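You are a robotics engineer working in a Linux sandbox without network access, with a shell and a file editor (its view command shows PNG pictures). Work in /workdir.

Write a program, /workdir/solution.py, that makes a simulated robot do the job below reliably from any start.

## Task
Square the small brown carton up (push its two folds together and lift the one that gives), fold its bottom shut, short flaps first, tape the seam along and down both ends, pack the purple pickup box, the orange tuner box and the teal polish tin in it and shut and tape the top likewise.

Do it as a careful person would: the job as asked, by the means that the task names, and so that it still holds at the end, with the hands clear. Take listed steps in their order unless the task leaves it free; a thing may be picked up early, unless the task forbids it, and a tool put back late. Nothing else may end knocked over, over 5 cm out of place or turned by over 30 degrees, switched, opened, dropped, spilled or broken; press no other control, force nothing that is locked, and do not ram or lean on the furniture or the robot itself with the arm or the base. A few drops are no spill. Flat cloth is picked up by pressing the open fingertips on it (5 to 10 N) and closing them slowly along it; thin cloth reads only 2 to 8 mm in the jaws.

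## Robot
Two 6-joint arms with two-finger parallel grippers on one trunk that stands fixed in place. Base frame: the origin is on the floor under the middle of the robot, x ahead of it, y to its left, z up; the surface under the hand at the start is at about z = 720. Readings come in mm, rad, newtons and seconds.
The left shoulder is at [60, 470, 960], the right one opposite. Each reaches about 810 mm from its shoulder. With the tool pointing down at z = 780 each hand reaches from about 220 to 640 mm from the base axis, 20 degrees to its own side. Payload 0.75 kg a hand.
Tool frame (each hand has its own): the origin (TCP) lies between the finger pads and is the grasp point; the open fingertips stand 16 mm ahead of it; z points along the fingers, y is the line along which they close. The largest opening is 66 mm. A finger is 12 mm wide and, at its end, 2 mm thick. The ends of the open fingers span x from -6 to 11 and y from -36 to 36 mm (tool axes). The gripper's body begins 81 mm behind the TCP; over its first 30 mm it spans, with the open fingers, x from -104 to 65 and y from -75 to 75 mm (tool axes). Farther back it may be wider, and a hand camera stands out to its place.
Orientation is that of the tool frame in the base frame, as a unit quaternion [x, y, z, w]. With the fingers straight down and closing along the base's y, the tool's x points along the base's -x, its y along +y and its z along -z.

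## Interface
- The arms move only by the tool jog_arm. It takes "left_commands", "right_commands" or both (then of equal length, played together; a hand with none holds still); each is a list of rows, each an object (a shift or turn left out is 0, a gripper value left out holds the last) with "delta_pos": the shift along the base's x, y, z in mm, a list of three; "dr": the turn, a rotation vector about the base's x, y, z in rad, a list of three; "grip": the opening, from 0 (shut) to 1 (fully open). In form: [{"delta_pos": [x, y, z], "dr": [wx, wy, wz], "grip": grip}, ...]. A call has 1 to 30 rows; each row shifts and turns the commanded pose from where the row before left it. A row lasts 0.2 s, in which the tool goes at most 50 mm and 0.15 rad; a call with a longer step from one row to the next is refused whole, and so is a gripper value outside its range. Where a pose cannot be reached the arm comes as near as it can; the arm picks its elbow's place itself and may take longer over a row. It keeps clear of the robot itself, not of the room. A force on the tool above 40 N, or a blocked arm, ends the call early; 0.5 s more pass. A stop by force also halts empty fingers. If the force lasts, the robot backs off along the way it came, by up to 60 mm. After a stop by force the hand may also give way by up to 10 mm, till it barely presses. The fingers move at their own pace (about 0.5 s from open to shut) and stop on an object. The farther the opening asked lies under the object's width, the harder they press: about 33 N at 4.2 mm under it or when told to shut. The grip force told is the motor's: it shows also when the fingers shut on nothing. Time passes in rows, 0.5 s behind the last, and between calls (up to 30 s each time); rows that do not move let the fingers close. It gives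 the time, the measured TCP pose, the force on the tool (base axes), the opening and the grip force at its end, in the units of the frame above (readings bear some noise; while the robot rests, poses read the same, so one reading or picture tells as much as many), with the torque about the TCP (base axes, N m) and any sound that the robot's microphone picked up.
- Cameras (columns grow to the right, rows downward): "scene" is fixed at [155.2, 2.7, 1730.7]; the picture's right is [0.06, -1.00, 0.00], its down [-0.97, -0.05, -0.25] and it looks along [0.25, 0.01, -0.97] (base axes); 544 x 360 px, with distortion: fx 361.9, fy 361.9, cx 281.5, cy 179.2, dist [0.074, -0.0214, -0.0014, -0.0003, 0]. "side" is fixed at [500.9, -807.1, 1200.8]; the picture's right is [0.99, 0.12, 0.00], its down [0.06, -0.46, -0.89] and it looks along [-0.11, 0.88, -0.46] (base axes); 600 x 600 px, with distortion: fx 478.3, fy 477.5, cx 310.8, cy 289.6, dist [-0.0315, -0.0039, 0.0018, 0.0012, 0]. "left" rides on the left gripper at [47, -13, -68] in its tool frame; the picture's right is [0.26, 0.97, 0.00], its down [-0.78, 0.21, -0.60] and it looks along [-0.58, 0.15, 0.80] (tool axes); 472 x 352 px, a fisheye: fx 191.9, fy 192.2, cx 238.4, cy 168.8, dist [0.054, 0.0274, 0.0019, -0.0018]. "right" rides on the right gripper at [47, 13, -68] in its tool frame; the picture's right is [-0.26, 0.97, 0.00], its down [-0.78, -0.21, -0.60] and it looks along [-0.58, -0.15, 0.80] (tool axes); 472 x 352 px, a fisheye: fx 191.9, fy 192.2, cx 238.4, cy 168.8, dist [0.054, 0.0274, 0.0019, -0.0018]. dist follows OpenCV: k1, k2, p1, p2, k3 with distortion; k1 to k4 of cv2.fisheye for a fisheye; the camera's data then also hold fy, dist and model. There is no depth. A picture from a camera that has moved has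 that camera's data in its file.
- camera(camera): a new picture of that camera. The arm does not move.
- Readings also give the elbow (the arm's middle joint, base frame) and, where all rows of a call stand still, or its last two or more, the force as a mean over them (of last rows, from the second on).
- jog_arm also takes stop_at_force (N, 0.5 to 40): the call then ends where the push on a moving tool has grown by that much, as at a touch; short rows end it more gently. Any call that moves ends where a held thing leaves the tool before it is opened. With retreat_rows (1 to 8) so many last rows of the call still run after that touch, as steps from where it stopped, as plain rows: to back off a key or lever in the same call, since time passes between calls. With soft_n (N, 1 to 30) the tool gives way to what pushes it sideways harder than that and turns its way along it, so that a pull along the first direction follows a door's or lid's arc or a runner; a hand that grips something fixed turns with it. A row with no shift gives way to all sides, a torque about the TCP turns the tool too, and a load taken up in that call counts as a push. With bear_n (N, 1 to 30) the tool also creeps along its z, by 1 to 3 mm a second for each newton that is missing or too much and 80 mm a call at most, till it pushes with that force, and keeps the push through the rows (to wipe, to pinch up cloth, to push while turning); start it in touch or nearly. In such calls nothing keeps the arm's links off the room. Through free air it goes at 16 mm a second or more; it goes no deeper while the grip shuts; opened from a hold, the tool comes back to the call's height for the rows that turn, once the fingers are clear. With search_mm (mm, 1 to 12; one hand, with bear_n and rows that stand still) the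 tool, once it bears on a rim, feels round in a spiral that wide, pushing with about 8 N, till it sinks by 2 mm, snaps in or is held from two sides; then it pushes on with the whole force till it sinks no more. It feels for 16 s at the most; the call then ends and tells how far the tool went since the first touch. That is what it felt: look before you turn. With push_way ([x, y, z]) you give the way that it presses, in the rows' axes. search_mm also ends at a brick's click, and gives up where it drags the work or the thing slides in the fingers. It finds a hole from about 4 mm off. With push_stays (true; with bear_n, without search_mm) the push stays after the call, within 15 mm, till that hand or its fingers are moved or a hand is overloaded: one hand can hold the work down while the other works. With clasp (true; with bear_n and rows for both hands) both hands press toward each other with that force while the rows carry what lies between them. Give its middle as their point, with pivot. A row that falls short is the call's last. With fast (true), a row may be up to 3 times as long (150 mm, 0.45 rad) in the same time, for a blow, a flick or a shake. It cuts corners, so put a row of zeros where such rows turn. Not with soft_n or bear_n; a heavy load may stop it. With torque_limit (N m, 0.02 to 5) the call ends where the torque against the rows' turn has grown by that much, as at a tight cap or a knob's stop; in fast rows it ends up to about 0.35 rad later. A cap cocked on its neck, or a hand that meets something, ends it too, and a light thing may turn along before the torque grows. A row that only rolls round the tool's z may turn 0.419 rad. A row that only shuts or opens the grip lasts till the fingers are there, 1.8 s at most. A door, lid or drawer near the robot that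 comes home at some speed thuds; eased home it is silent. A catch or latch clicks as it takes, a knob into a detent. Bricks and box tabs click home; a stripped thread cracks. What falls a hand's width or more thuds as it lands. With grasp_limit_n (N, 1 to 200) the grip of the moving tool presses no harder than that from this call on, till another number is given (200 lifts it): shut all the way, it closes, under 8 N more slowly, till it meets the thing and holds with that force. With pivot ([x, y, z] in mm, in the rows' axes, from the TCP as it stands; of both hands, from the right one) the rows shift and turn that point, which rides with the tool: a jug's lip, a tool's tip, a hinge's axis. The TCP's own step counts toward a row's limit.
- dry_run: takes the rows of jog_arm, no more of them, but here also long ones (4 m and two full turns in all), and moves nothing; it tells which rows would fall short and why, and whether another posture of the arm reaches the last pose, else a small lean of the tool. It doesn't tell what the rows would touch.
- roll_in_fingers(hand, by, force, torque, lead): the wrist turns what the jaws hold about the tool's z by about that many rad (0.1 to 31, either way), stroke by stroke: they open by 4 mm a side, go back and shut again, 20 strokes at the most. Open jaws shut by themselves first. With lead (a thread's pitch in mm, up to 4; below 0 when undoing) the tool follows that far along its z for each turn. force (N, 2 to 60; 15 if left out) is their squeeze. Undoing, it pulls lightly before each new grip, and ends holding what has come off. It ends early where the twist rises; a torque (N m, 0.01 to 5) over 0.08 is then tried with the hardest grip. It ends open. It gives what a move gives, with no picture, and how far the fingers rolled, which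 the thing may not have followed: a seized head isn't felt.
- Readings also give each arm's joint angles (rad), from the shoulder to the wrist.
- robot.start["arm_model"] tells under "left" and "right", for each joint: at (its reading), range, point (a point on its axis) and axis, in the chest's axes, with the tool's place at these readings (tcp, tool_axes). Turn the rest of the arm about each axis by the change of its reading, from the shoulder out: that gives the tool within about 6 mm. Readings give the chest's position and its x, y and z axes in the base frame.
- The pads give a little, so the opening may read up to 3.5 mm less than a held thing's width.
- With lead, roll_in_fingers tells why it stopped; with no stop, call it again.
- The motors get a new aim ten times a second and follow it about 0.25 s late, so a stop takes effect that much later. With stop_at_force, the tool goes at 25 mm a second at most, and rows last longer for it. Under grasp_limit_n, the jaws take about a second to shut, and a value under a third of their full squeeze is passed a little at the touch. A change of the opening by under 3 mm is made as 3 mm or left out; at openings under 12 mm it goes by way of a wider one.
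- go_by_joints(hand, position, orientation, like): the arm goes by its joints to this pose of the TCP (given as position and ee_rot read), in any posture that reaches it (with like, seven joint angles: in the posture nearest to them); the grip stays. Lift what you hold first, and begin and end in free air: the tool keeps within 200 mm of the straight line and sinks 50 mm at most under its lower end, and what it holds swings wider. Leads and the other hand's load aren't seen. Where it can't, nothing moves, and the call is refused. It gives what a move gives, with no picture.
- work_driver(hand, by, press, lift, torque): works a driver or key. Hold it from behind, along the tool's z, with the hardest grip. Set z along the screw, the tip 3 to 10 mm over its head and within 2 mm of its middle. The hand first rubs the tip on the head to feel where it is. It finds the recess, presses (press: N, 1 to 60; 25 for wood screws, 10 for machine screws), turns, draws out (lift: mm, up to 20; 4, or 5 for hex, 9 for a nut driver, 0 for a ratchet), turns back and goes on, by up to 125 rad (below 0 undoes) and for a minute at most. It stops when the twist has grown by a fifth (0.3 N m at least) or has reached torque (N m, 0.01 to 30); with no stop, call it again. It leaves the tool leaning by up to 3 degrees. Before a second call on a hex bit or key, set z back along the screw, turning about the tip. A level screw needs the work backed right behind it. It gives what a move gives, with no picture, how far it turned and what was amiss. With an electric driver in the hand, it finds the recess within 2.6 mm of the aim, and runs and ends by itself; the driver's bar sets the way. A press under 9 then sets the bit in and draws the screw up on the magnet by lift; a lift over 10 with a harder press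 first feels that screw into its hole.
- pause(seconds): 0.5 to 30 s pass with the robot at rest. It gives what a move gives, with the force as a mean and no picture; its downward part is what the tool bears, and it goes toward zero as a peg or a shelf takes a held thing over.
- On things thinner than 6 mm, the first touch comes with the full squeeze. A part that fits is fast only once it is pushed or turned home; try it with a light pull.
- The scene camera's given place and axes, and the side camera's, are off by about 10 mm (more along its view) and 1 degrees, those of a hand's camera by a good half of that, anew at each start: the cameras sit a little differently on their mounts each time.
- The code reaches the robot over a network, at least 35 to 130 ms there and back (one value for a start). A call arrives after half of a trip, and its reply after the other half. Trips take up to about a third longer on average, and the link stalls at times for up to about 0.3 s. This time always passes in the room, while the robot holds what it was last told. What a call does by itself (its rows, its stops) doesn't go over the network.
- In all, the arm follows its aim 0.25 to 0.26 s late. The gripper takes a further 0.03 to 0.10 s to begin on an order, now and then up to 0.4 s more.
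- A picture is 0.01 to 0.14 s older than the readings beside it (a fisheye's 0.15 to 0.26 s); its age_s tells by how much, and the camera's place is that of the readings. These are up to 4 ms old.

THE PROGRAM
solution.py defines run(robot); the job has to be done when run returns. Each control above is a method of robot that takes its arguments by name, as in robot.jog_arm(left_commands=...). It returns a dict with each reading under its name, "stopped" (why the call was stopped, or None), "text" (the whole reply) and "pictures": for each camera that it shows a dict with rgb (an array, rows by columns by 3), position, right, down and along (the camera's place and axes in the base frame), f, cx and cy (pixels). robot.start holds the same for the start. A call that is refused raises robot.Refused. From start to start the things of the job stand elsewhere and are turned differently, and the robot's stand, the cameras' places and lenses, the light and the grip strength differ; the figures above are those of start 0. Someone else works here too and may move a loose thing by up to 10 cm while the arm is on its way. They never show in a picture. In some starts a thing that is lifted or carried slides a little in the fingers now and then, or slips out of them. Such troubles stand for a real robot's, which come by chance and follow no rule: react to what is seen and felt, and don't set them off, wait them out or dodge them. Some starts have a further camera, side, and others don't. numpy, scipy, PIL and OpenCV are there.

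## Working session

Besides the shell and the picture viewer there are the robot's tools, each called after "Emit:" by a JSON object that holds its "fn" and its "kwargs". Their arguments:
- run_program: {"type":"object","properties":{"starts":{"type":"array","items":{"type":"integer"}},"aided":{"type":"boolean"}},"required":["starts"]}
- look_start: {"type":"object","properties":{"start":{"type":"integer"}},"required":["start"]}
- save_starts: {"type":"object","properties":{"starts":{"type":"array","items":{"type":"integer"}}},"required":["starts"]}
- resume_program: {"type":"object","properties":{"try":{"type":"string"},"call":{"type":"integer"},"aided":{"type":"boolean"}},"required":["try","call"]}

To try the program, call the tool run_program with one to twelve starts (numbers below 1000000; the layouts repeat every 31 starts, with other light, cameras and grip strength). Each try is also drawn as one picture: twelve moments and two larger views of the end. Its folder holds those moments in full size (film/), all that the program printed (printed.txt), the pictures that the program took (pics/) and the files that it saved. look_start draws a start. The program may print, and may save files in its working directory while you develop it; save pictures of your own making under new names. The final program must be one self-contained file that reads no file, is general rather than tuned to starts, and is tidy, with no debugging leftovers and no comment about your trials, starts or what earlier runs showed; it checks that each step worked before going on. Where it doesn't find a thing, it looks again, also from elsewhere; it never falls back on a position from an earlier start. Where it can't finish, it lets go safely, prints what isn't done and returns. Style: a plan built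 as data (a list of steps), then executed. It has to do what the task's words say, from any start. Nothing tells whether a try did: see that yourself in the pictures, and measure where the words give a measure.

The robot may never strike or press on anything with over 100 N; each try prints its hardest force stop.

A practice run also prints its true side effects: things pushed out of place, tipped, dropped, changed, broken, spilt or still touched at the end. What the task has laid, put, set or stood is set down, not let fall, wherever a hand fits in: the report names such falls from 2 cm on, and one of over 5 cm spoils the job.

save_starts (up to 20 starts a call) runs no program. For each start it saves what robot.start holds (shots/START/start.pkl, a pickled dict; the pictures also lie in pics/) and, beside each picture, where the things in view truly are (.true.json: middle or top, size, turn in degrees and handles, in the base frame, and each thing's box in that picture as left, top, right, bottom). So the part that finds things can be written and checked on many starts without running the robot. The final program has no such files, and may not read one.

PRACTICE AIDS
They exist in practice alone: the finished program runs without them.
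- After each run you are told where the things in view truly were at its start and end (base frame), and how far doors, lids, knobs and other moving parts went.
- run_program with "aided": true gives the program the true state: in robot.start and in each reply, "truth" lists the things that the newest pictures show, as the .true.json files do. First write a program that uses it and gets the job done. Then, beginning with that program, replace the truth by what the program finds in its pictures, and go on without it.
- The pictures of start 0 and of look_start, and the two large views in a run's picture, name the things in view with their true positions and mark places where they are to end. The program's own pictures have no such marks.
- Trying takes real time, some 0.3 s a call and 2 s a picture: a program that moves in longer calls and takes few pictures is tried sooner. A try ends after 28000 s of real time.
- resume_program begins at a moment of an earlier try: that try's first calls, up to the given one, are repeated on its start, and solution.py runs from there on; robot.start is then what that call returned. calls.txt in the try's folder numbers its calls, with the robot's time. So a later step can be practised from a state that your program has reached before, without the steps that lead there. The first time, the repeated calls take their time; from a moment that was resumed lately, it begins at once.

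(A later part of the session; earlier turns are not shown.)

View /workdir/view/m.png

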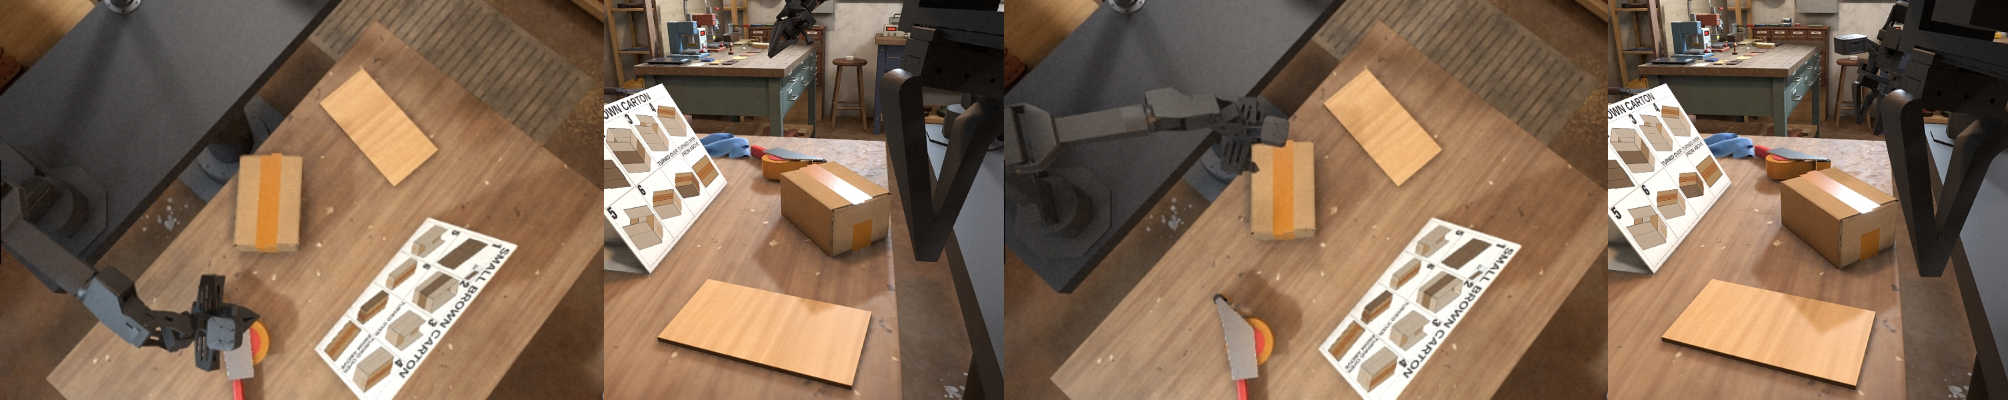

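```bash
cd /workdir; wc -l src/*.py; cat mk.sh; cat dev/x.py; cat src/y_plan.py src/z_dev.py
```

```text
    90 src/a_geometry.py
   355 src/b_arm.py
   260 src/c_vision.py
   251 src/d_things.py
   248 src/e_sight.py
   210 src/f_job.py
   256 src/g_square.py
   161 src/h_flaps.py
   319 src/i_tape.py
   222 src/j_pack.py
    72 src/y_plan.py
   132 src/z_dev.py
  2576 total
#!/bin/bash
cd /workdir; cat src/[a-z]_*.py dev/x.py > solution.py; python3 -m py_compile solution.py
RETRY=1; ATTEMPTS=3


# ---------------------------------------------------------------------------------------------------------------------
# The plan
# ---------------------------------------------------------------------------------------------------------------------
ATTEMPTS = 4
PLAN = [
    ('look round and calibrate', survey),
    ('square the carton up', square_up),
    ('stand it on end', stand_up),
    ('fold the short bottom flaps', fold_short_flaps),
    ('fold the long bottom flaps', fold_long_flaps),
    ('tape the bottom', tape),
    ('leave the gun where it was', straighten_gun),
    ('turn the carton over', turn_over),
    ('pack the purple box', pack, 'purple box'),
    ('pack the orange box', pack, 'orange box'),
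    ('pack the tin', pack, 'tin'),
    ('fold the short top flaps', fold_short_flaps),
    ('fold the long top flaps', fold_long_flaps),
    ('tape the top', tape),
    ('leave the gun where it was', straighten_gun),
]


def let_go_safely(job):
    """Put down what the hands hold, and draw them back the way their fingers point."""
    job.release(*job.hands)
    for hand in sorted(job.hands, key=lambda hand: bool(hand.held)):
        name = hand.holds
        if hand.held and hand.gap < 10:
            job.things[name] = hand.held.carried(hand.at).laid()
            job.let_go(hand, JAWS)
        elif name == 'gun' and hand.held:
            job.shift({hand: Z * max(0, job.carton.middle[2] + 110 - hand.at.point(hand.held.point(*Gun.ROLLER))[2])}, speed=60)
            put_gun_back(job)
        elif hand.held:
            high = max(hand.at.p[2], TABLE + 255)
            job.move({hand: [replace(pose, p=at_height(pose.p, high)) for pose in (hand.at, hand.source)]}, speed=100)
            set_down(job, hand, name, hand.source, JAWS)
        elif name:
            job.let_go(hand, 52)
        if hand.clearance(hand.joints[None], job.obstacles())[0] < 25:
            job.move({hand: [hand.goal.back(60), hand.goal.back(60) + Z * 50]}, speed=60)
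        job.park(hand)


def find_carton(job):
    """Find the carton again, however far it stands open or its upper flaps are folded."""
    carton = job.carton
    job.see('carton', carton, *([carton.sheared(shear) for shear in (2, 30, 55, 80)] if carton.lying else
                                [carton.bent(long, short, long, short) for long, short in ((0, 0), (0, 54), (52, 87), (90, 90))]))


def attempt(job, what, do, *arguments):
    """Do a step, and after any trouble look afresh and try again. False if it cannot be done."""
    for number in range(ATTEMPTS):
        try:
            if number and 'carton' in job.things:
                find_carton(job)
            do(job, *arguments)
            return True
        except (Trouble, job.robot.Refused) as trouble:
            print(f'{what}: {trouble}')
            job.noted_trouble(trouble)
        for _ in range(3):
            try:
                let_go_safely(job)
                break
            except (Trouble, job.robot.Refused) as trouble:
                print(f'letting go: {trouble}')
    return False


# ===== development harness =====
import builtins, glob, io, os, pickle, time, traceback
np.set_printoptions(precision=1, suppress=True, linewidth=200)
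def log(*a):
    t = ' '.join(str(np.round(x, 1)) if isinstance(x, (float, np.floating)) else str(x) for x in a)
    t = re.sub(r'\s+', ' ', t).replace('[ ', '[').replace(' ]', ']'); t = re.sub(r'\.([\] ])', r'\1', t).replace('-0 ', '0 ').replace('-0]', '0]')
    with open('log.txt', 'a') as f: builtins.print(SPY.n, t, file=f)
print = log
class _P(pickle.Pickler):
    def persistent_id(s, o):
        if isinstance(o, Spy): return 'robot'
        if isinstance(o, type) and globals().get(o.__name__) is o: return o.__name__
class _U(pickle.Unpickler):
    def persistent_load(s, i): return globals().get('SPY') if i == 'robot' else globals()[i]
def dumps(o): f = io.BytesIO(); _P(f).dump(o); return f.getvalue()
def loads(b): return _U(io.BytesIO(b)).load()
class Spy:
    def __init__(s, robot): s.r, s.n, s.truth, s.start, s.Refused, s.job, s.shots = robot, 0, {}, robot.start, robot.Refused, None, []; s.take(robot.start)
    def take(s, r):
        for t in r.get('truth') or []:
            k = t['name'].replace('small brown ', ''); old = s.truth.get(k)
            if old and 'centre' in t and not k.startswith(('carton', 'red')) and norm(vec(*t['centre']) - old['centre']) > 12 and not any(h.holds for h in s.job.hands): s.moved = getattr(s, 'moved', []) + [(s.n, k)]
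            s.truth[k] = dict(t, n=s.n)
    def __getattr__(s, name):
        if name not in ('jog_arm', 'camera', 'pause', 'go_by_joints'): raise AttributeError(name)
        def call(**k):
            try: r = getattr(s.r, name)(**k)
            except s.Refused as e: s.n += 1; log('  REFUSED', name, str(e)[:150]); raise
            s.n += 1; s.take(r)
            extra = [l for l in r['text'].split('\n') if l and not l.startswith(('clock', 'left_', 'right_', 'chest', 'left joints', 'right joints', 'stops so far', 'stopped in'))]
            if name != 'camera' and (extra or r['stopped'] and 'as was asked' not in r['stopped']): log('  !', (r['stopped'] or '')[:110], ' '.join(extra)[:160])
            if name == 'camera' and s.job:
                pickle.dump((r['pictures'][k['camera']], s.truth, dumps(s.job.hands)), open('s%04d_%s.pkl' % (s.n, k['camera']), 'wb'))
            return r
        return call
NAMES = {'carton': 'carton', 'board': 'order board', 'purple box': 'purple pickup box', 'orange box': 'orange tuner box', 'tin': 'teal polish tin', 'gun': 'red tape gun'}
def true_carton(T, shear=90, still=False):
    ALL = T
    T = {k[7:]: t for k, t in T.items() if k.startswith('carton ') and 'pivot' in t}
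    n = max(t.get('n', 0) for t in T.values()); T = {k: t for k, t in T.items() if t.get('n', 0) == n or still}
    th = [180 - t['now'] if k == 'back wall' else t['now'] for k, t in T.items() if k.endswith('wall')]
    m = Carton(vec(0, 0, 0), np.eye(3), th[0] if th else shear, np.zeros((2, 4))); A, B = [], []; g = m.slant; o = np.cross(g, Z)
    for k, t in T.items():
        w = k.split()
        if w[1] == 'wall': p, ax = m.at(*{'right': (1, -1), 'back': (1, 1), 'left': (-1, 1)}[w[0]]), Z
        else:
            e = 1 if w[1] == 'bottom' else -1; m.bends[(e + 1) // 2, ['front', 'right', 'back', 'left'].index(w[0])] = t['now']
            p, ax = {'front': (m.at(0, -1, e * 50.5) - Y * 1.7, -X), 'back': (m.at(0, 1, e * 50.5) + Y * 1.7, X), 'right': (m.at(1, 0, e * 47) + o * 1.7, -g), 'left': (m.at(-1, 0, e * 47) - o * 1.7, g)}[w[0]]; ax = ax * e
        A += [p - ax * 30, p + ax * 30]; B += [vec(*t['pivot']) - vec(*t['axis']) * 30, vec(*t['pivot']) + vec(*t['axis']) * 30]
    A, B = np.array(A), np.array(B)
    if np.linalg.svd(A - A.mean(0))[1][1] < 10: return true_carton(ALL, shear, True) if not still else m
    R = Rotation.align_vectors(B - B.mean(0), A - A.mean(0))[0].as_matrix()
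    if abs(R[2, 2]) > 0.7 and R[:, 0] @ heading(-55) < 0: return Carton(B.mean(0) - R @ A.mean(0), R * (-1, -1, 1), m.shear, np.roll(m.bends, 2, 1))
    return Carton(B.mean(0) - R @ A.mean(0), R, m.shear, m.bends)
def true_things(t):
    out = {'carton': true_carton(t, still=True)}
    for k, o in {**goods(), 'board': Block(vec(0, 0, TABLE + 4.5), np.eye(3), vec(150, 290, 9), 'any'), 'gun': Gun(vec(0, 0, TABLE + 29), np.eye(3))}.items():
        if NAMES[k] in t: out[k] = o.placed(vec(*t[NAMES[k]]['centre']), t[NAMES[k]]['yaw'])
    return out

def gauge(job, p=None):
    if not hasattr(job, 'shift0'):
        T = true_things(SPY.truth); ks = [k for k in ('carton', 'board') if k in T]; job.shift0 = np.mean([(job.things[k].middle - T[k].middle) * (1, 1, 0) for k in ks[:1]], 0)
    return job.shift0
def truth_of(job, name):
    if name == 'carton': t = true_carton(SPY.truth, job.carton.shear)
    else:
        T = SPY.truth[NAMES[name]]; t = job.things[name].placed(vec(*T['centre']), T['yaw']); t.middle[2] = T['centre'][2]; t.tilt = T['tilt']
    t.middle = t.middle + getattr(job, 'shift0', 0); return t
def told(c):
    tip = np.degrees(np.arccos(np.abs(c.axes[2]).max()))
    return 'C%s d%.0f%s th%.0f%s' % (c.middle.round().astype(int), c.yaw, ' tip%.0f' % tip if tip > 1.5 else '', c.shear, ''.join(' %s%s' % (n, b.round().astype(int)) for n, b in zip('TB', c.bends) if np.abs(b).max() > 2.5 and b.min() < 87))
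def sh(job, tag='', *hands):
    log(tag, *['%s e%s f%s%s' % (h.name[0], (h.at.p - h.goal.p).round(), h.force.round(), ' o%.0f' % h.gap if h.gap < 65 else '') for h in hands], told(truth_of(job, 'carton')) if SPY.truth else '')
def rs(job, tag):
    if not SPY.truth: return
    c = truth_of(job, 'carton'); way = unit(at_height(job.carton.axes[:, 0], 0)); F = np.array([way, Z]); o = []
    P = [c.at(a, b) for a in (-1, 1) for b in (-1, 1)]; pair = max((P[0], P[3]), (P[1], P[2]), key=lambda p: norm(p[0] - p[1]) * (1 if c.shear < 90 else -1)); pair = sorted(pair, key=lambda p: p @ way)
    for h, p in zip(job.hands, pair): o += [h.name[0], 'tip%s e%s f%s' % ((F @ (h.at.point(TIP_HIGH) - p)).round(), (F @ h.miss).round(), (F @ h.force).round())]
    log(tag, *o, 'z', np.sort([p[2] - TABLE for p in P])[:2].round(), 'near %.0f' % (pair[0][2] - TABLE), 'th%.0f' % c.shear, 'x%.0f' % (job.left.miss @ np.cross(Z, way)))
def gun_true(t, guess):
    from scipy.optimize import least_squares
    c = vec(*t['centre']); hv = vec(*t['handles'][0]) - c
    def res(r):
        R = guess @ rotation(r); u = R[:, 0]
        return np.r_[R @ vec(-93.8, -18.2, 0) - hv, np.degrees(np.arccos(np.clip(R[2, 2], -1, 1))) - t['tilt'], 2 * np.hypot(u[0], u[1]) * wrap(azimuth(u) - t['yaw']), (np.abs(R[2]) @ vec(307, 125, 58) - np.diff(t['foot_top_z'])) / 2, r / 100]
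    return Gun(c, guess @ rotation(least_squares(res, np.zeros(3)).x))
def true_gun(job):
    h = job.right; g = gun_true(SPY.truth['red tape gun'], (h.held.carried(h.at) if h.held else job.things.get('gun', job.gun_home)).axes); return replace(g, middle=g.middle + job.shift0)
def rg(job, tag):
    if not SPY.truth: return log(tag)
    h = job.right; g = true_gun(job); c = truth_of(job, 'carton'); T = -at_height(c.axes[:, 0], 0); F = np.array([T, np.cross(T, Z), Z]); r = F @ (g.point(*Gun.ROLLER) - c.middle - Z * 52.3); G = g.within(h.at)
    e = turn_between(held_gun(PITCH).axes, G.axes) @ G.axes
    log(re.sub(r'\.\d+|,', '', str(tag)), 'R%s L%.0f t%.0f y%.0f' % (r.round(), np.degrees(np.arctan2(-g.axes[:, 0] @ T, -g.axes[2, 0])), np.degrees(g.axes[2, 2]), np.degrees(g.axes[:, 2] @ T)), 'in', (G.point(*Gun.GRIP) @ G.axes).round(), e.round(), 'e%s f%s o%.0f' % ((F @ h.miss).round(), (F @ h.force).round(), h.gap), 'C%s d%.0f' % (c.middle[:2].round(), c.yaw), c.bends[c.upper_end, ::2].round() if c.bends[c.upper_end, ::2].min() < 88 else '')
def ri(job, tag, h, name):
    if not SPY.truth: return log(tag)
    t = SPY.truth[NAMES[name]]; c = truth_of(job, 'carton'); m = vec(*t['centre']) + job.shift0; F = turn(Z, c.yaw)
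    log(tag, h.name[0], 'e%s f%s o%.0f' % (h.miss.round(), h.force.round(), h.gap), 'in', (h.at.R.T @ (m - h.at.p)).round(), 'C', ((m - c.middle) @ F).round()[:2], 'z', t['foot_top_z'], 'tilt', t['tilt'], 'dy%.0f' % wrap(t['yaw'] - azimuth(h.at.R[:, 1]) + 90, 180), 'C%s d%.0f' % (c.middle[:2].round(), c.yaw), '' if t['n'] == SPY.n else 'old')
def noted(job, name, found, result):
    if not SPY.truth or name != 'carton' and NAMES[name] not in SPY.truth: return log('  look', name, 'm%.2f n%d' % (result.match, result.count), told(found) if name == 'carton' else found.middle.round())
    if not hasattr(job, 'shift0'): return
    if name == 'gun' and job.right.held:
        t = true_gun(job); return log('  look gun m%.2f n%d' % (result.match, result.count), 'roller err', ((found.point(*Gun.ROLLER) - t.point(*Gun.ROLLER)) @ t.axes).round(), (turn_between(t.axes, found.axes) @ t.axes).round())
    t = truth_of(job, name); e = np.r_[(found.middle - t.middle)[:2], 0 if name == 'tin' else wrap(found.yaw - t.yaw, 180)]
    log('  look', name[:6], 'm%.2f n%d' % (result.match, result.count), 'err', e.round(), *(('th%.0f' % (found.shear - t.shear), '' if t.lying else (found.bends - t.bends)[t.upper_end].round(), told(t)) if name == 'carton' else ()))
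Job.noted = noted
def noted_trouble(job, e):
    log('TROUBLE', [(f.name, f.lineno) for f in traceback.extract_tb(e.__traceback__)[1:5]], getattr(SPY, 'moved', '')); job.views(*job.hands); sh(job, '', *job.hands)
Job.noted_trouble = noted_trouble
def run(robot):
    global SPY
    SPY = Spy(robot); job = SPY.job = Job(SPY); first = 0; marks = {}
    for f in glob.glob('/workdir/runs/%s/marks.pkl' % globals().get('RESUME', 'none')):
        for n, (k, blob, truth) in pickle.load(open(f, 'rb')).items():
            old = loads(blob)
            if abs(old.reply['clock'] - robot.start['clock']) < 3 and all(norm(h.reading.p - g.reading.p) < 1 for h, g in zip(old.hands, job.hands)) and n:
                SPY.n, first, SPY.job, SPY.truth = n, k, old, {**truth, **{k: dict(t, n=n) for k, t in SPY.truth.items()}}; marks = {m: v for m, v in pickle.load(open(f, 'rb')).items() if m <= n}; log('resumed', f, k)
    job = SPY.job
    try:
        for k, (what, do, *arguments) in list(enumerate(PLAN))[first:globals().get('LAST')]:
            job.reply = {key: v for key, v in job.reply.items() if key != 'pictures'}; marks[SPY.n] = (k, dumps(job), dict(SPY.truth)); pickle.dump(marks, open('marks.pkl', 'wb'))
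            t0 = time.process_time(); log('==', k, what, 't%d' % job.reply['clock'])
            if not globals().get('RETRY'): do(job, *arguments)
            elif not attempt(job, what, do, *arguments): raise Trouble('gave up')
            if k == 0 and SPY.truth:
                T = true_things(SPY.truth); gauge(job); log('  gauge', job.shift0, *[n[0] + str(np.r_[(t.middle - T[n].middle - job.shift0)[:2], 0 if n == 'tin' else wrap(t.yaw - T[n].yaw, 180)].round()) for n, t in job.things.items() if n in T])
        job.reply = {key: v for key, v in job.reply.items() if key != 'pictures'}; marks[SPY.n] = (k + 1, dumps(job), dict(SPY.truth)); pickle.dump(marks, open('marks.pkl', 'wb'))
        log('== end t%d cpu%d' % (job.reply['clock'], time.process_time()), getattr(SPY, 'moved', ''))
    except Exception as e:
        log('FAILED', repr(e) if isinstance(e, Trouble) else traceback.format_exc()[-500:], [(f.name, f.lineno) for f in traceback.extract_tb(e.__traceback__)[2:5]], getattr(SPY, 'moved', '')); job.views(*job.hands); sh(job, '', *job.hands)
```

```bash
cd /workdir; cat src/i_tape.py
```

```text
# ---------------------------------------------------------------------------------------------------------------------
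# Taping. The gun runs from the right end to the left one, held from the near side.
# ---------------------------------------------------------------------------------------------------------------------
TAPING = (388, -148, -49)
PITCH, STEEP, SEAT = 40, 67, -4.5
ON_TOP, ON_END = 11.5, LONG / 2 + CARD + 12

# Stages of the roller: along the seam, above the flaps, the gun's lean ahead, the push ahead and down, and how far it
# is aimed to the far side to make up for the gun's twisting in the jaws.
READY = [(-190, 50, -10), (-150, 22, -15), (-140, -56, -15)]
FIRST_END = [(-ON_END, -56, -15, 4, 0, 2), (-ON_END, -56, -15, 8, 0, 5), (-ON_END, -4, -15, 8, 0, 9)]
FIRST_CORNER = [(-ON_END, -4, -14, 0, 0, 2), (-135, 24, -14)]
FIRST_HALF = [(-60, ON_TOP, 0, 1, 5, 7), (-12, ON_TOP, 0, 1, 5, 7), (-12, ON_TOP, 0, 0, 5, 7)]
SECOND_HALF = [(40, ON_TOP, 10, 1, 6, 8), (70, ON_TOP, 28, 2, 6, 9), (88, ON_TOP, 45, 1, 6, 11), (108, ON_TOP, 53, 1, 6, 12)]
SECOND_CORNER = [(120, 13, 53, 0, 1, 12), (144, 8, 53, 0, 0, 4)]
SECOND_END = [(ON_END, -16, 54, -4, 0, 3), (ON_END, -16, 54, -8, 0, 7), (ON_END, -35, 54, -8, 1, 11), (ON_END, -62, 48, -8, 1, 13)]
CUT = [(ON_END, -62, 41, -7, 0, 12), (ON_END, -61, 34, -7, 0, 12), (ON_END + 3, -60, 26, -6, 0, 10)]
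AWAY = [(160, -50, 25), (160, 60, 20)]


def held_gun(pitch):
    """The gun in the tool's axes, pitched so far toward the fingertips."""
    axes = np.column_stack([vec(cosd(pitch), 0, sind(pitch)), -Y, vec(sind(pitch), 0, -cosd(pitch))])
    return Gun(-axes @ Gun.GRIP, axes)


def twisted(held, R, force):
    """The held gun as it prises the jaws apart under its weight and a push of the roller."""
    moment = np.cross(held.point(*Gun.ROLL), R.T @ -Z * held.weight) + np.cross(held.point(*Gun.ROLLER), R.T @ -force)
    angle = np.sign(moment[2]) * np.interp(abs(moment[2]), (0, 300, 600, 1100, 2000), (0, 1.5, 8, 15, 18))
    return held.moved(np.r_[np.zeros(3), held.axes[2] * angle - Y * abs(angle) / 6])


def rolling(carton, held, along, height, lean, ahead=0, down=0, aside=0):
    travel = -carton.axes[:, 0]
    u, w = -Z * cosd(lean) - travel * sind(lean), Z * sind(lean) - travel * cosd(lean)
    axes, force = np.column_stack([u, w, np.cross(u, w)]), travel * ahead - Z * down
    gun = twisted(held, axes @ held.axes.T, force)
    point = carton.middle + Z * (LONG_HINGE + CARD / 2 + height) + travel * along + np.cross(travel, Z) * aside
    return Pose.touching(point, axes @ gun.axes.T, gun.point(*Gun.ROLLER), None, force)


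def lifting(gun, pitch, twist, draw=0):
    """The hand's way down to the handle, and up with it while the roller's end stays on the table, drawn so far back."""
    def raised(steep):
        axes = flat @ turn(Y, steep)
        shift = (flat - axes) @ vec(199, 0, -21) - flat[:, 0] * np.interp(steep, (0, 24), (0, draw))
        return Pose(gun.point(*Gun.GRIP) + shift, axes @ held_gun(min(steep, pitch)).axes.T)

    flat = turn(Z, twist) @ gun.axes
    return [replace(raised(0) + Z * 110, gap=52), *map(raised, (0, 12, 24, 36, 46, 56, STEEP))]


def carrying(low, ready, held, sense):
    """From the gun's home to the carton, keeping it so steep that it does not pivot in the fingers."""
    before, after = (azimuth(pose.R @ held.axes[:, 2]) for pose in (low, ready))
    whole, hub = (after - before) % 360 - 360 * (sense < 0), ready.p - vec(0, 70, 0)
    start = low + Z * 80
    return [replace(start.turned(Z, whole * share, start.p), p=start.p + (hub - start.p) * (share, share, share ** 0.5))
            for share in np.linspace(0, 1, 7)] + [ready]


def fetching(job, gun, held, twist, draw, sense):
    lift = lifting(gun, 90 - np.degrees(np.arccos(held.axes[2, 0])), twist, draw)
    return lift, carrying(lift[-1], rolling(job.carton, held, *READY[0]), held, sense)


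def best_fetch(job, gun, held, limit=16):
    """The twist of the hand against the handle, how far it draws the gun back, and the sense in which the wrist then rolls."""
    def cost(choice):
        path = sum(fetching(job, gun, held, *choice), [])
        room = job.right.track(in_step({job.right: path}, 200, 50)[job.right], False)[1]
        return lack(room, 0.09) + abs(choice[0]) / 30 + choice[1] / 300

    return min(product(range(-limit, limit + 1, 2), (0, 30, 60, 90), (1, -1)), key=cost)


def holding_down(carton, along, aside, stance, gap):
    """The left hand's way onto the shut flaps, so far along the seam and toward the far side."""
    travel = -carton.axes[:, 0]
    point = carton.middle + Z * (LONG_HINGE + CARD / 2) + travel * along + np.cross(travel, Z) * aside
    pose = Pose.touching(point, aim(carton.yaw + stance[0], *stance[1:]), TIP_LOW, gap)
    return [pose + Z * (25 if aside else 62), replace(pose, force=-Z * 6), replace(pose, force=-Z * 18)]


def gun_below(job):
    """A last look at the lying gun, from just above its handle."""
    before, (view,) = job.things['gun'], job.views(job.right, fixed=())
    if not job.spot_in(view, 'gun', before, before.middle, 40) or norm(job.things['gun'].middle - before.middle) > 22:
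        raise Trouble('the gun has moved')
    return job.things['gun']


def grip_handle(job, grip, force):
    """Grasp the lying gun. If someone else has moved it, it now belongs where it lies."""
    if job.gun_left and norm(job.things['gun'].middle - job.gun_left.middle) > 25:
        job.gun_home = job.things['gun']
    job.gun_left = None
    job.settle({job.right: grip + Z * 8}, speed=70)
    job.feel(job.right, grip + -Z * 5)
    job.move({job.right: grip}, speed=20)
    job.grasp(job.right, 'gun', 14, 30, force)


def take_gun(job):
    """Lift the handle in a light grip till the gun has its pitch, then hold it fast and bring it to the carton."""
    hand, held, gun = job.right, held_gun(PITCH), job.things['gun']
    twist, draw, sense = best_fetch(job, gun, held)
    job.reach(hand, sum(fetching(job, gun, held, twist, draw, sense), []), 'gun')
    twist += gun.yaw - gun_below(job).yaw
    (_, grip, *lift), carry = fetching(job, job.things['gun'], held, twist, draw, sense)
    grip_handle(job, grip, 15)
    rg(job, 'grasped %s %s/%s' % (twist, sense, draw))
    del job.things['gun']
    hand.held = held
    job.settle({hand: lift}, speed=60, spin=15)
    rg(job, 'raised')
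    job.grasp(hand, 'gun', 14, 30)
    job.move({hand: carry}, spin=30)
    rg(job, 'ready')


def put_gun_back(job):
    hand, travel = job.right, -job.carton.axes[:, 0]
    (above, flat, *lift, raised), carry = fetching(job, job.gun_home, hand.held, *best_fetch(job, job.gun_home, hand.held, 20))
    over = carry[-1] + travel * ((hand.goal.point(hand.held.point(*Gun.ROLLER)) - carry[-1].point()) @ travel)
    nearest = min(range(len(carry)), key=lambda k: norm(turn_between(carry[k].R, hand.goal.R)))
    way = [over + Z * 35, carry[-1] + Z * 35] * (nearest >= len(carry) - 2) + carry[nearest::-1]
    job.move({hand: [*way, raised + Z * 10]}, spin=30)
    job.settle({hand: raised + Z * 3}, speed=30)
    rg(job, 'over home')
    job.grip({hand: 0}, grasp_limit_n=15)
    job.move({hand: lift[::-1]}, speed=50, spin=14)
    hand.held = None
    job.settle({hand: flat + Z * 3}, speed=25)
    rg(job, 'down')
    job.let_go(hand, 52)
    job.things['gun'] = job.gun_home
    job.move({hand: above}, speed=90)


def slide_gun(job, goal):
    """Take the lying gun by its handle and slide it to the goal, turned as nearly like it as the wrist allows."""
    def sliding(gun, twists):
        return [*lifting(gun, 0, twists[0])[:2], lifting(goal, 0, twists[1])[1]]

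    hand, gun = job.right, job.things['gun']
    twists = min(product(range(-16, 17, 8), repeat=2),
                 key=lambda twists: job.effort({hand: sliding(gun, twists)}, 'gun') + np.abs(twists).sum() / 50)
    job.reach(hand, sliding(gun, twists), 'gun')
    _, grip, end = sliding(gun_below(job), twists)
    grip_handle(job, grip, 200)
    job.settle({hand: end}, speed=40, spin=12)
    rg(job, 'slid')
    job.let_go(hand, 52)
    job.things['gun'] = goal
    job.shift({hand: Z * 110}, speed=90)
    job.find_again('gun')


def straighten_gun(job):
    """Slide the gun to where it was taken from, if it has come down elsewhere."""
    for _ in range(3):
        gun, home = job.things['gun'], job.gun_home
        if norm(gun.middle - home.middle) < 34 and abs(wrap(gun.yaw - home.yaw)) < 24:
            job.gun_left = gun
            return
        slide_gun(job, home)
    raise Trouble('the gun does not slide into its place')


def follow_gun(job):
    """See with the right hand's own camera how the gun has shifted in its jaws."""
    hand, (view,) = job.right, job.views(job.right, fixed=())
    gun = before = twisted(hand.held, hand.at.R, np.zeros(3)).carried(hand.at)
    for _ in range(3):
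        gun, clear = on_handle(gun, view)
    job.noted('gun', gun, Fit(0, clear, 0, 0, 0))
    if clear > 1.5 and norm(gun.point(*Gun.ROLLER) - before.point(*Gun.ROLLER)) < 45:
        shift, turned = gun.point(*Gun.GRIP) - before.point(*Gun.GRIP), turn_between(before.axes, gun.axes)
        hand.held = hand.held.moved(np.r_[shift @ before.axes, turned @ before.axes])


def look_at_gun(job, seat=0):
    """See how far the gun has slid and pitched in the right hand. Across the handle the jaws seat it."""
    hand, views = job.right, job.views(job.left, fixed=['scene'])
    views[1].leave_out(job.carton.faces()[:4].reshape(-1, 3), 2)
    (slid, _, sunk, pitched, _), share = tinted(twisted(hand.held, hand.at.R, np.zeros(3)).carried(hand.at), views)
    if share < 0.5:
        raise Trouble('the gun does not sit in the hand as it should')
    hand.held = hand.held.moved([slid, seat, sunk, 0, pitched, 0])
    job.noted('gun', twisted(hand.held, hand.at.R, np.zeros(3)).carried(hand.at), Fit(0, share, 0, 0, 0))


def hold_down(job, along, aside, stances, gap, stages):
    """Press the left fingers on the flaps, clear of the right hand and the gun at the stages."""
    left, right = job.hands
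    busy = right.track([rolling(job.carton, right.held, *stage) for stage in stages], False)[0]
    boxes = job.obstacles('carton') + [box for q in busy for box in right.boxes(q)]
    stance = min(stances, key=lambda stance: round(strain(left, holding_down(job.carton, along, aside, stance, gap), boxes)[0], 1))
    job.reach(left, holding_down(job.carton, along, aside, stance, gap), 'carton')
    above, *press = holding_down(job.carton if aside else job.check('carton', left), along, aside, stance, gap)
    job.settle({left: above})
    job.move({left: press}, speed=35)
    sh(job, 'held %s' % (stance,), left)
    job.things['carton'] = job.carton.bent(90, 90, 90, 90)


def roll(job, stages, speed=30, move=Job.move):
    for stage in stages:
        move(job, {job.right: rolling(job.carton, job.right.held, *stage)}, speed=speed, spin=14)
        rg(job, stage)
        if abs(job.right.miss @ job.carton.axes[:, 0]) > 34:
            raise Trouble('the roller is not where it should be on the carton')


def roll_on(job, stages):
    """Roll, and listen for the tape coming off the roll."""
    job.sounds = ''
    roll(job, stages)
    if 'rip' not in job.sounds:
        raise Trouble('the tape does not take hold')


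def land_on_top(job):
    """Set the roller down just beyond the first edge; farther on, if it drops off the edge."""
    for along in (-85, -72, -60):
        roll(job, [(along, 24, -6, 0, 0, 3)], move=Job.settle)
        roll(job, [(along, ON_TOP, -6, 0, 5, 4)])
        if job.right.miss[2] > -5:
            return
        roll(job, FIRST_CORNER[-1:])
    raise Trouble('the roller does not come to rest on the flaps')


def land_on_end(job):
    """Bring the roller against the second end just under the edge; lower, if it rides up. The stages from there on."""
    for height in (-16, -25, -34):
        roll(job, [(144, height, 53, 0, 0, -1)], move=Job.settle)
        stages = [(stage[0], min(stage[1], height), *stage[2:]) for stage in SECOND_END]
        roll(job, [(ON_END - 4, height, 54, 0, 0, 1), (ON_END, height, 54, -3, 0, 3)])
        if job.right.miss @ job.carton.axes[:, 0] < 12:
            return stages
        roll(job, SECOND_CORNER[-1:])
    raise Trouble('the roller does not come to rest on the end')


def tape_first_half(job):
    hold_down(job, 40, 0, [(0, 42), (0, 38), (0, 47)], JAWS, FIRST_HALF[-1:])
    roll(job, READY[1:2], 80, Job.settle)
    job.check('carton', job.left)
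    held = job.right.held; follow_gun(job); job.right.held = held
    look_at_gun(job, SEAT)
    roll(job, READY[2:], 60, Job.settle)
    roll_on(job, FIRST_END)
    roll(job, FIRST_CORNER)
    follow_gun(job)
    land_on_top(job)
    roll_on(job, FIRST_HALF)


def tape_second_half(job):
    left = job.left
    job.release(left)
    job.shift({left: Z * 30 - job.carton.axes[:, 0] * 25}, speed=60)
    job.shift({left: np.cross(Z, job.carton.axes[:, 0]) * 110}, speed=90)
    hold_down(job, 10, 53, product((-45, -55, -35), (54, 48, 60), (-45, 0)), 0, FIRST_HALF[-1:] + SECOND_HALF + CUT[:1])
    roll_on(job, SECOND_HALF)
    roll(job, SECOND_CORNER)
    follow_gun(job)
    roll_on(job, land_on_end(job))
    roll(job, CUT)
    roll(job, AWAY, 70)
    job.release(left)
    job.shift({left: Z * 60})
    job.park(left)


def stripe(view, start, end, across):
    """The share of the way from start to end on which a band of strong colour stands out from the card beside it."""
    offsets = np.arange(-62, 63, 2.0)
    pixels = view.camera.pixel(np.linspace(start, end, 12)[:, None] + offsets[:, None] * across)
    strength = sample(view.redness + view.yellowness, pixels)
    contrast = max((np.median(strength[:, abs(offsets - middle) < 16], 1) - np.median(strength[:, abs(offsets - middle) > 32], 1)
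                    for middle in range(-16, 17, 4)), key=np.mean)
    log('  stripe', view.name, (contrast * 100).round())
    return np.mean(contrast > 0.15)


def taped(job):
    """Whether the flaps stay flat, and tape shows along the seam and down both ends."""
    carton = job.carton
    if min(carton.bends[carton.upper_end, [FRONT, BACK]]) < 78:
        return False
    top, along, across = carton.middle + Z * LONG_HINGE, carton.axes[:, 0], np.cross(Z, carton.axes[:, 0])
    shares = [stripe(job.views(fixed=['scene'])[0], top - along * 96, top + along * 96, across)]
    for hand in job.hands:
        job.reach(hand, [replace(from_end(carton, hand, (0, 48), -90, 70, 30), gap=JAWS)])
        edge = top - along * hand.side * (LONG / 2 + CARD)
        shares.append(stripe(job.views(hand, fixed=())[0], edge - Z * 8, edge - Z * 44, across))
    job.park()
    return min(shares) > 0.8


def tape(job):
    if taped(job):
        return
    bring(job, *TAPING)
    job.find_again('gun')
    take_gun(job)
    tape_first_half(job)
    tape_second_half(job)
    put_gun_back(job)
    job.find_again('gun')
    job.see('carton', job.carton, job.carton.bent(52, 87, 52, 87))
    if not taped(job):
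        raise Trouble('the tape does not hold the seam and both ends')
```

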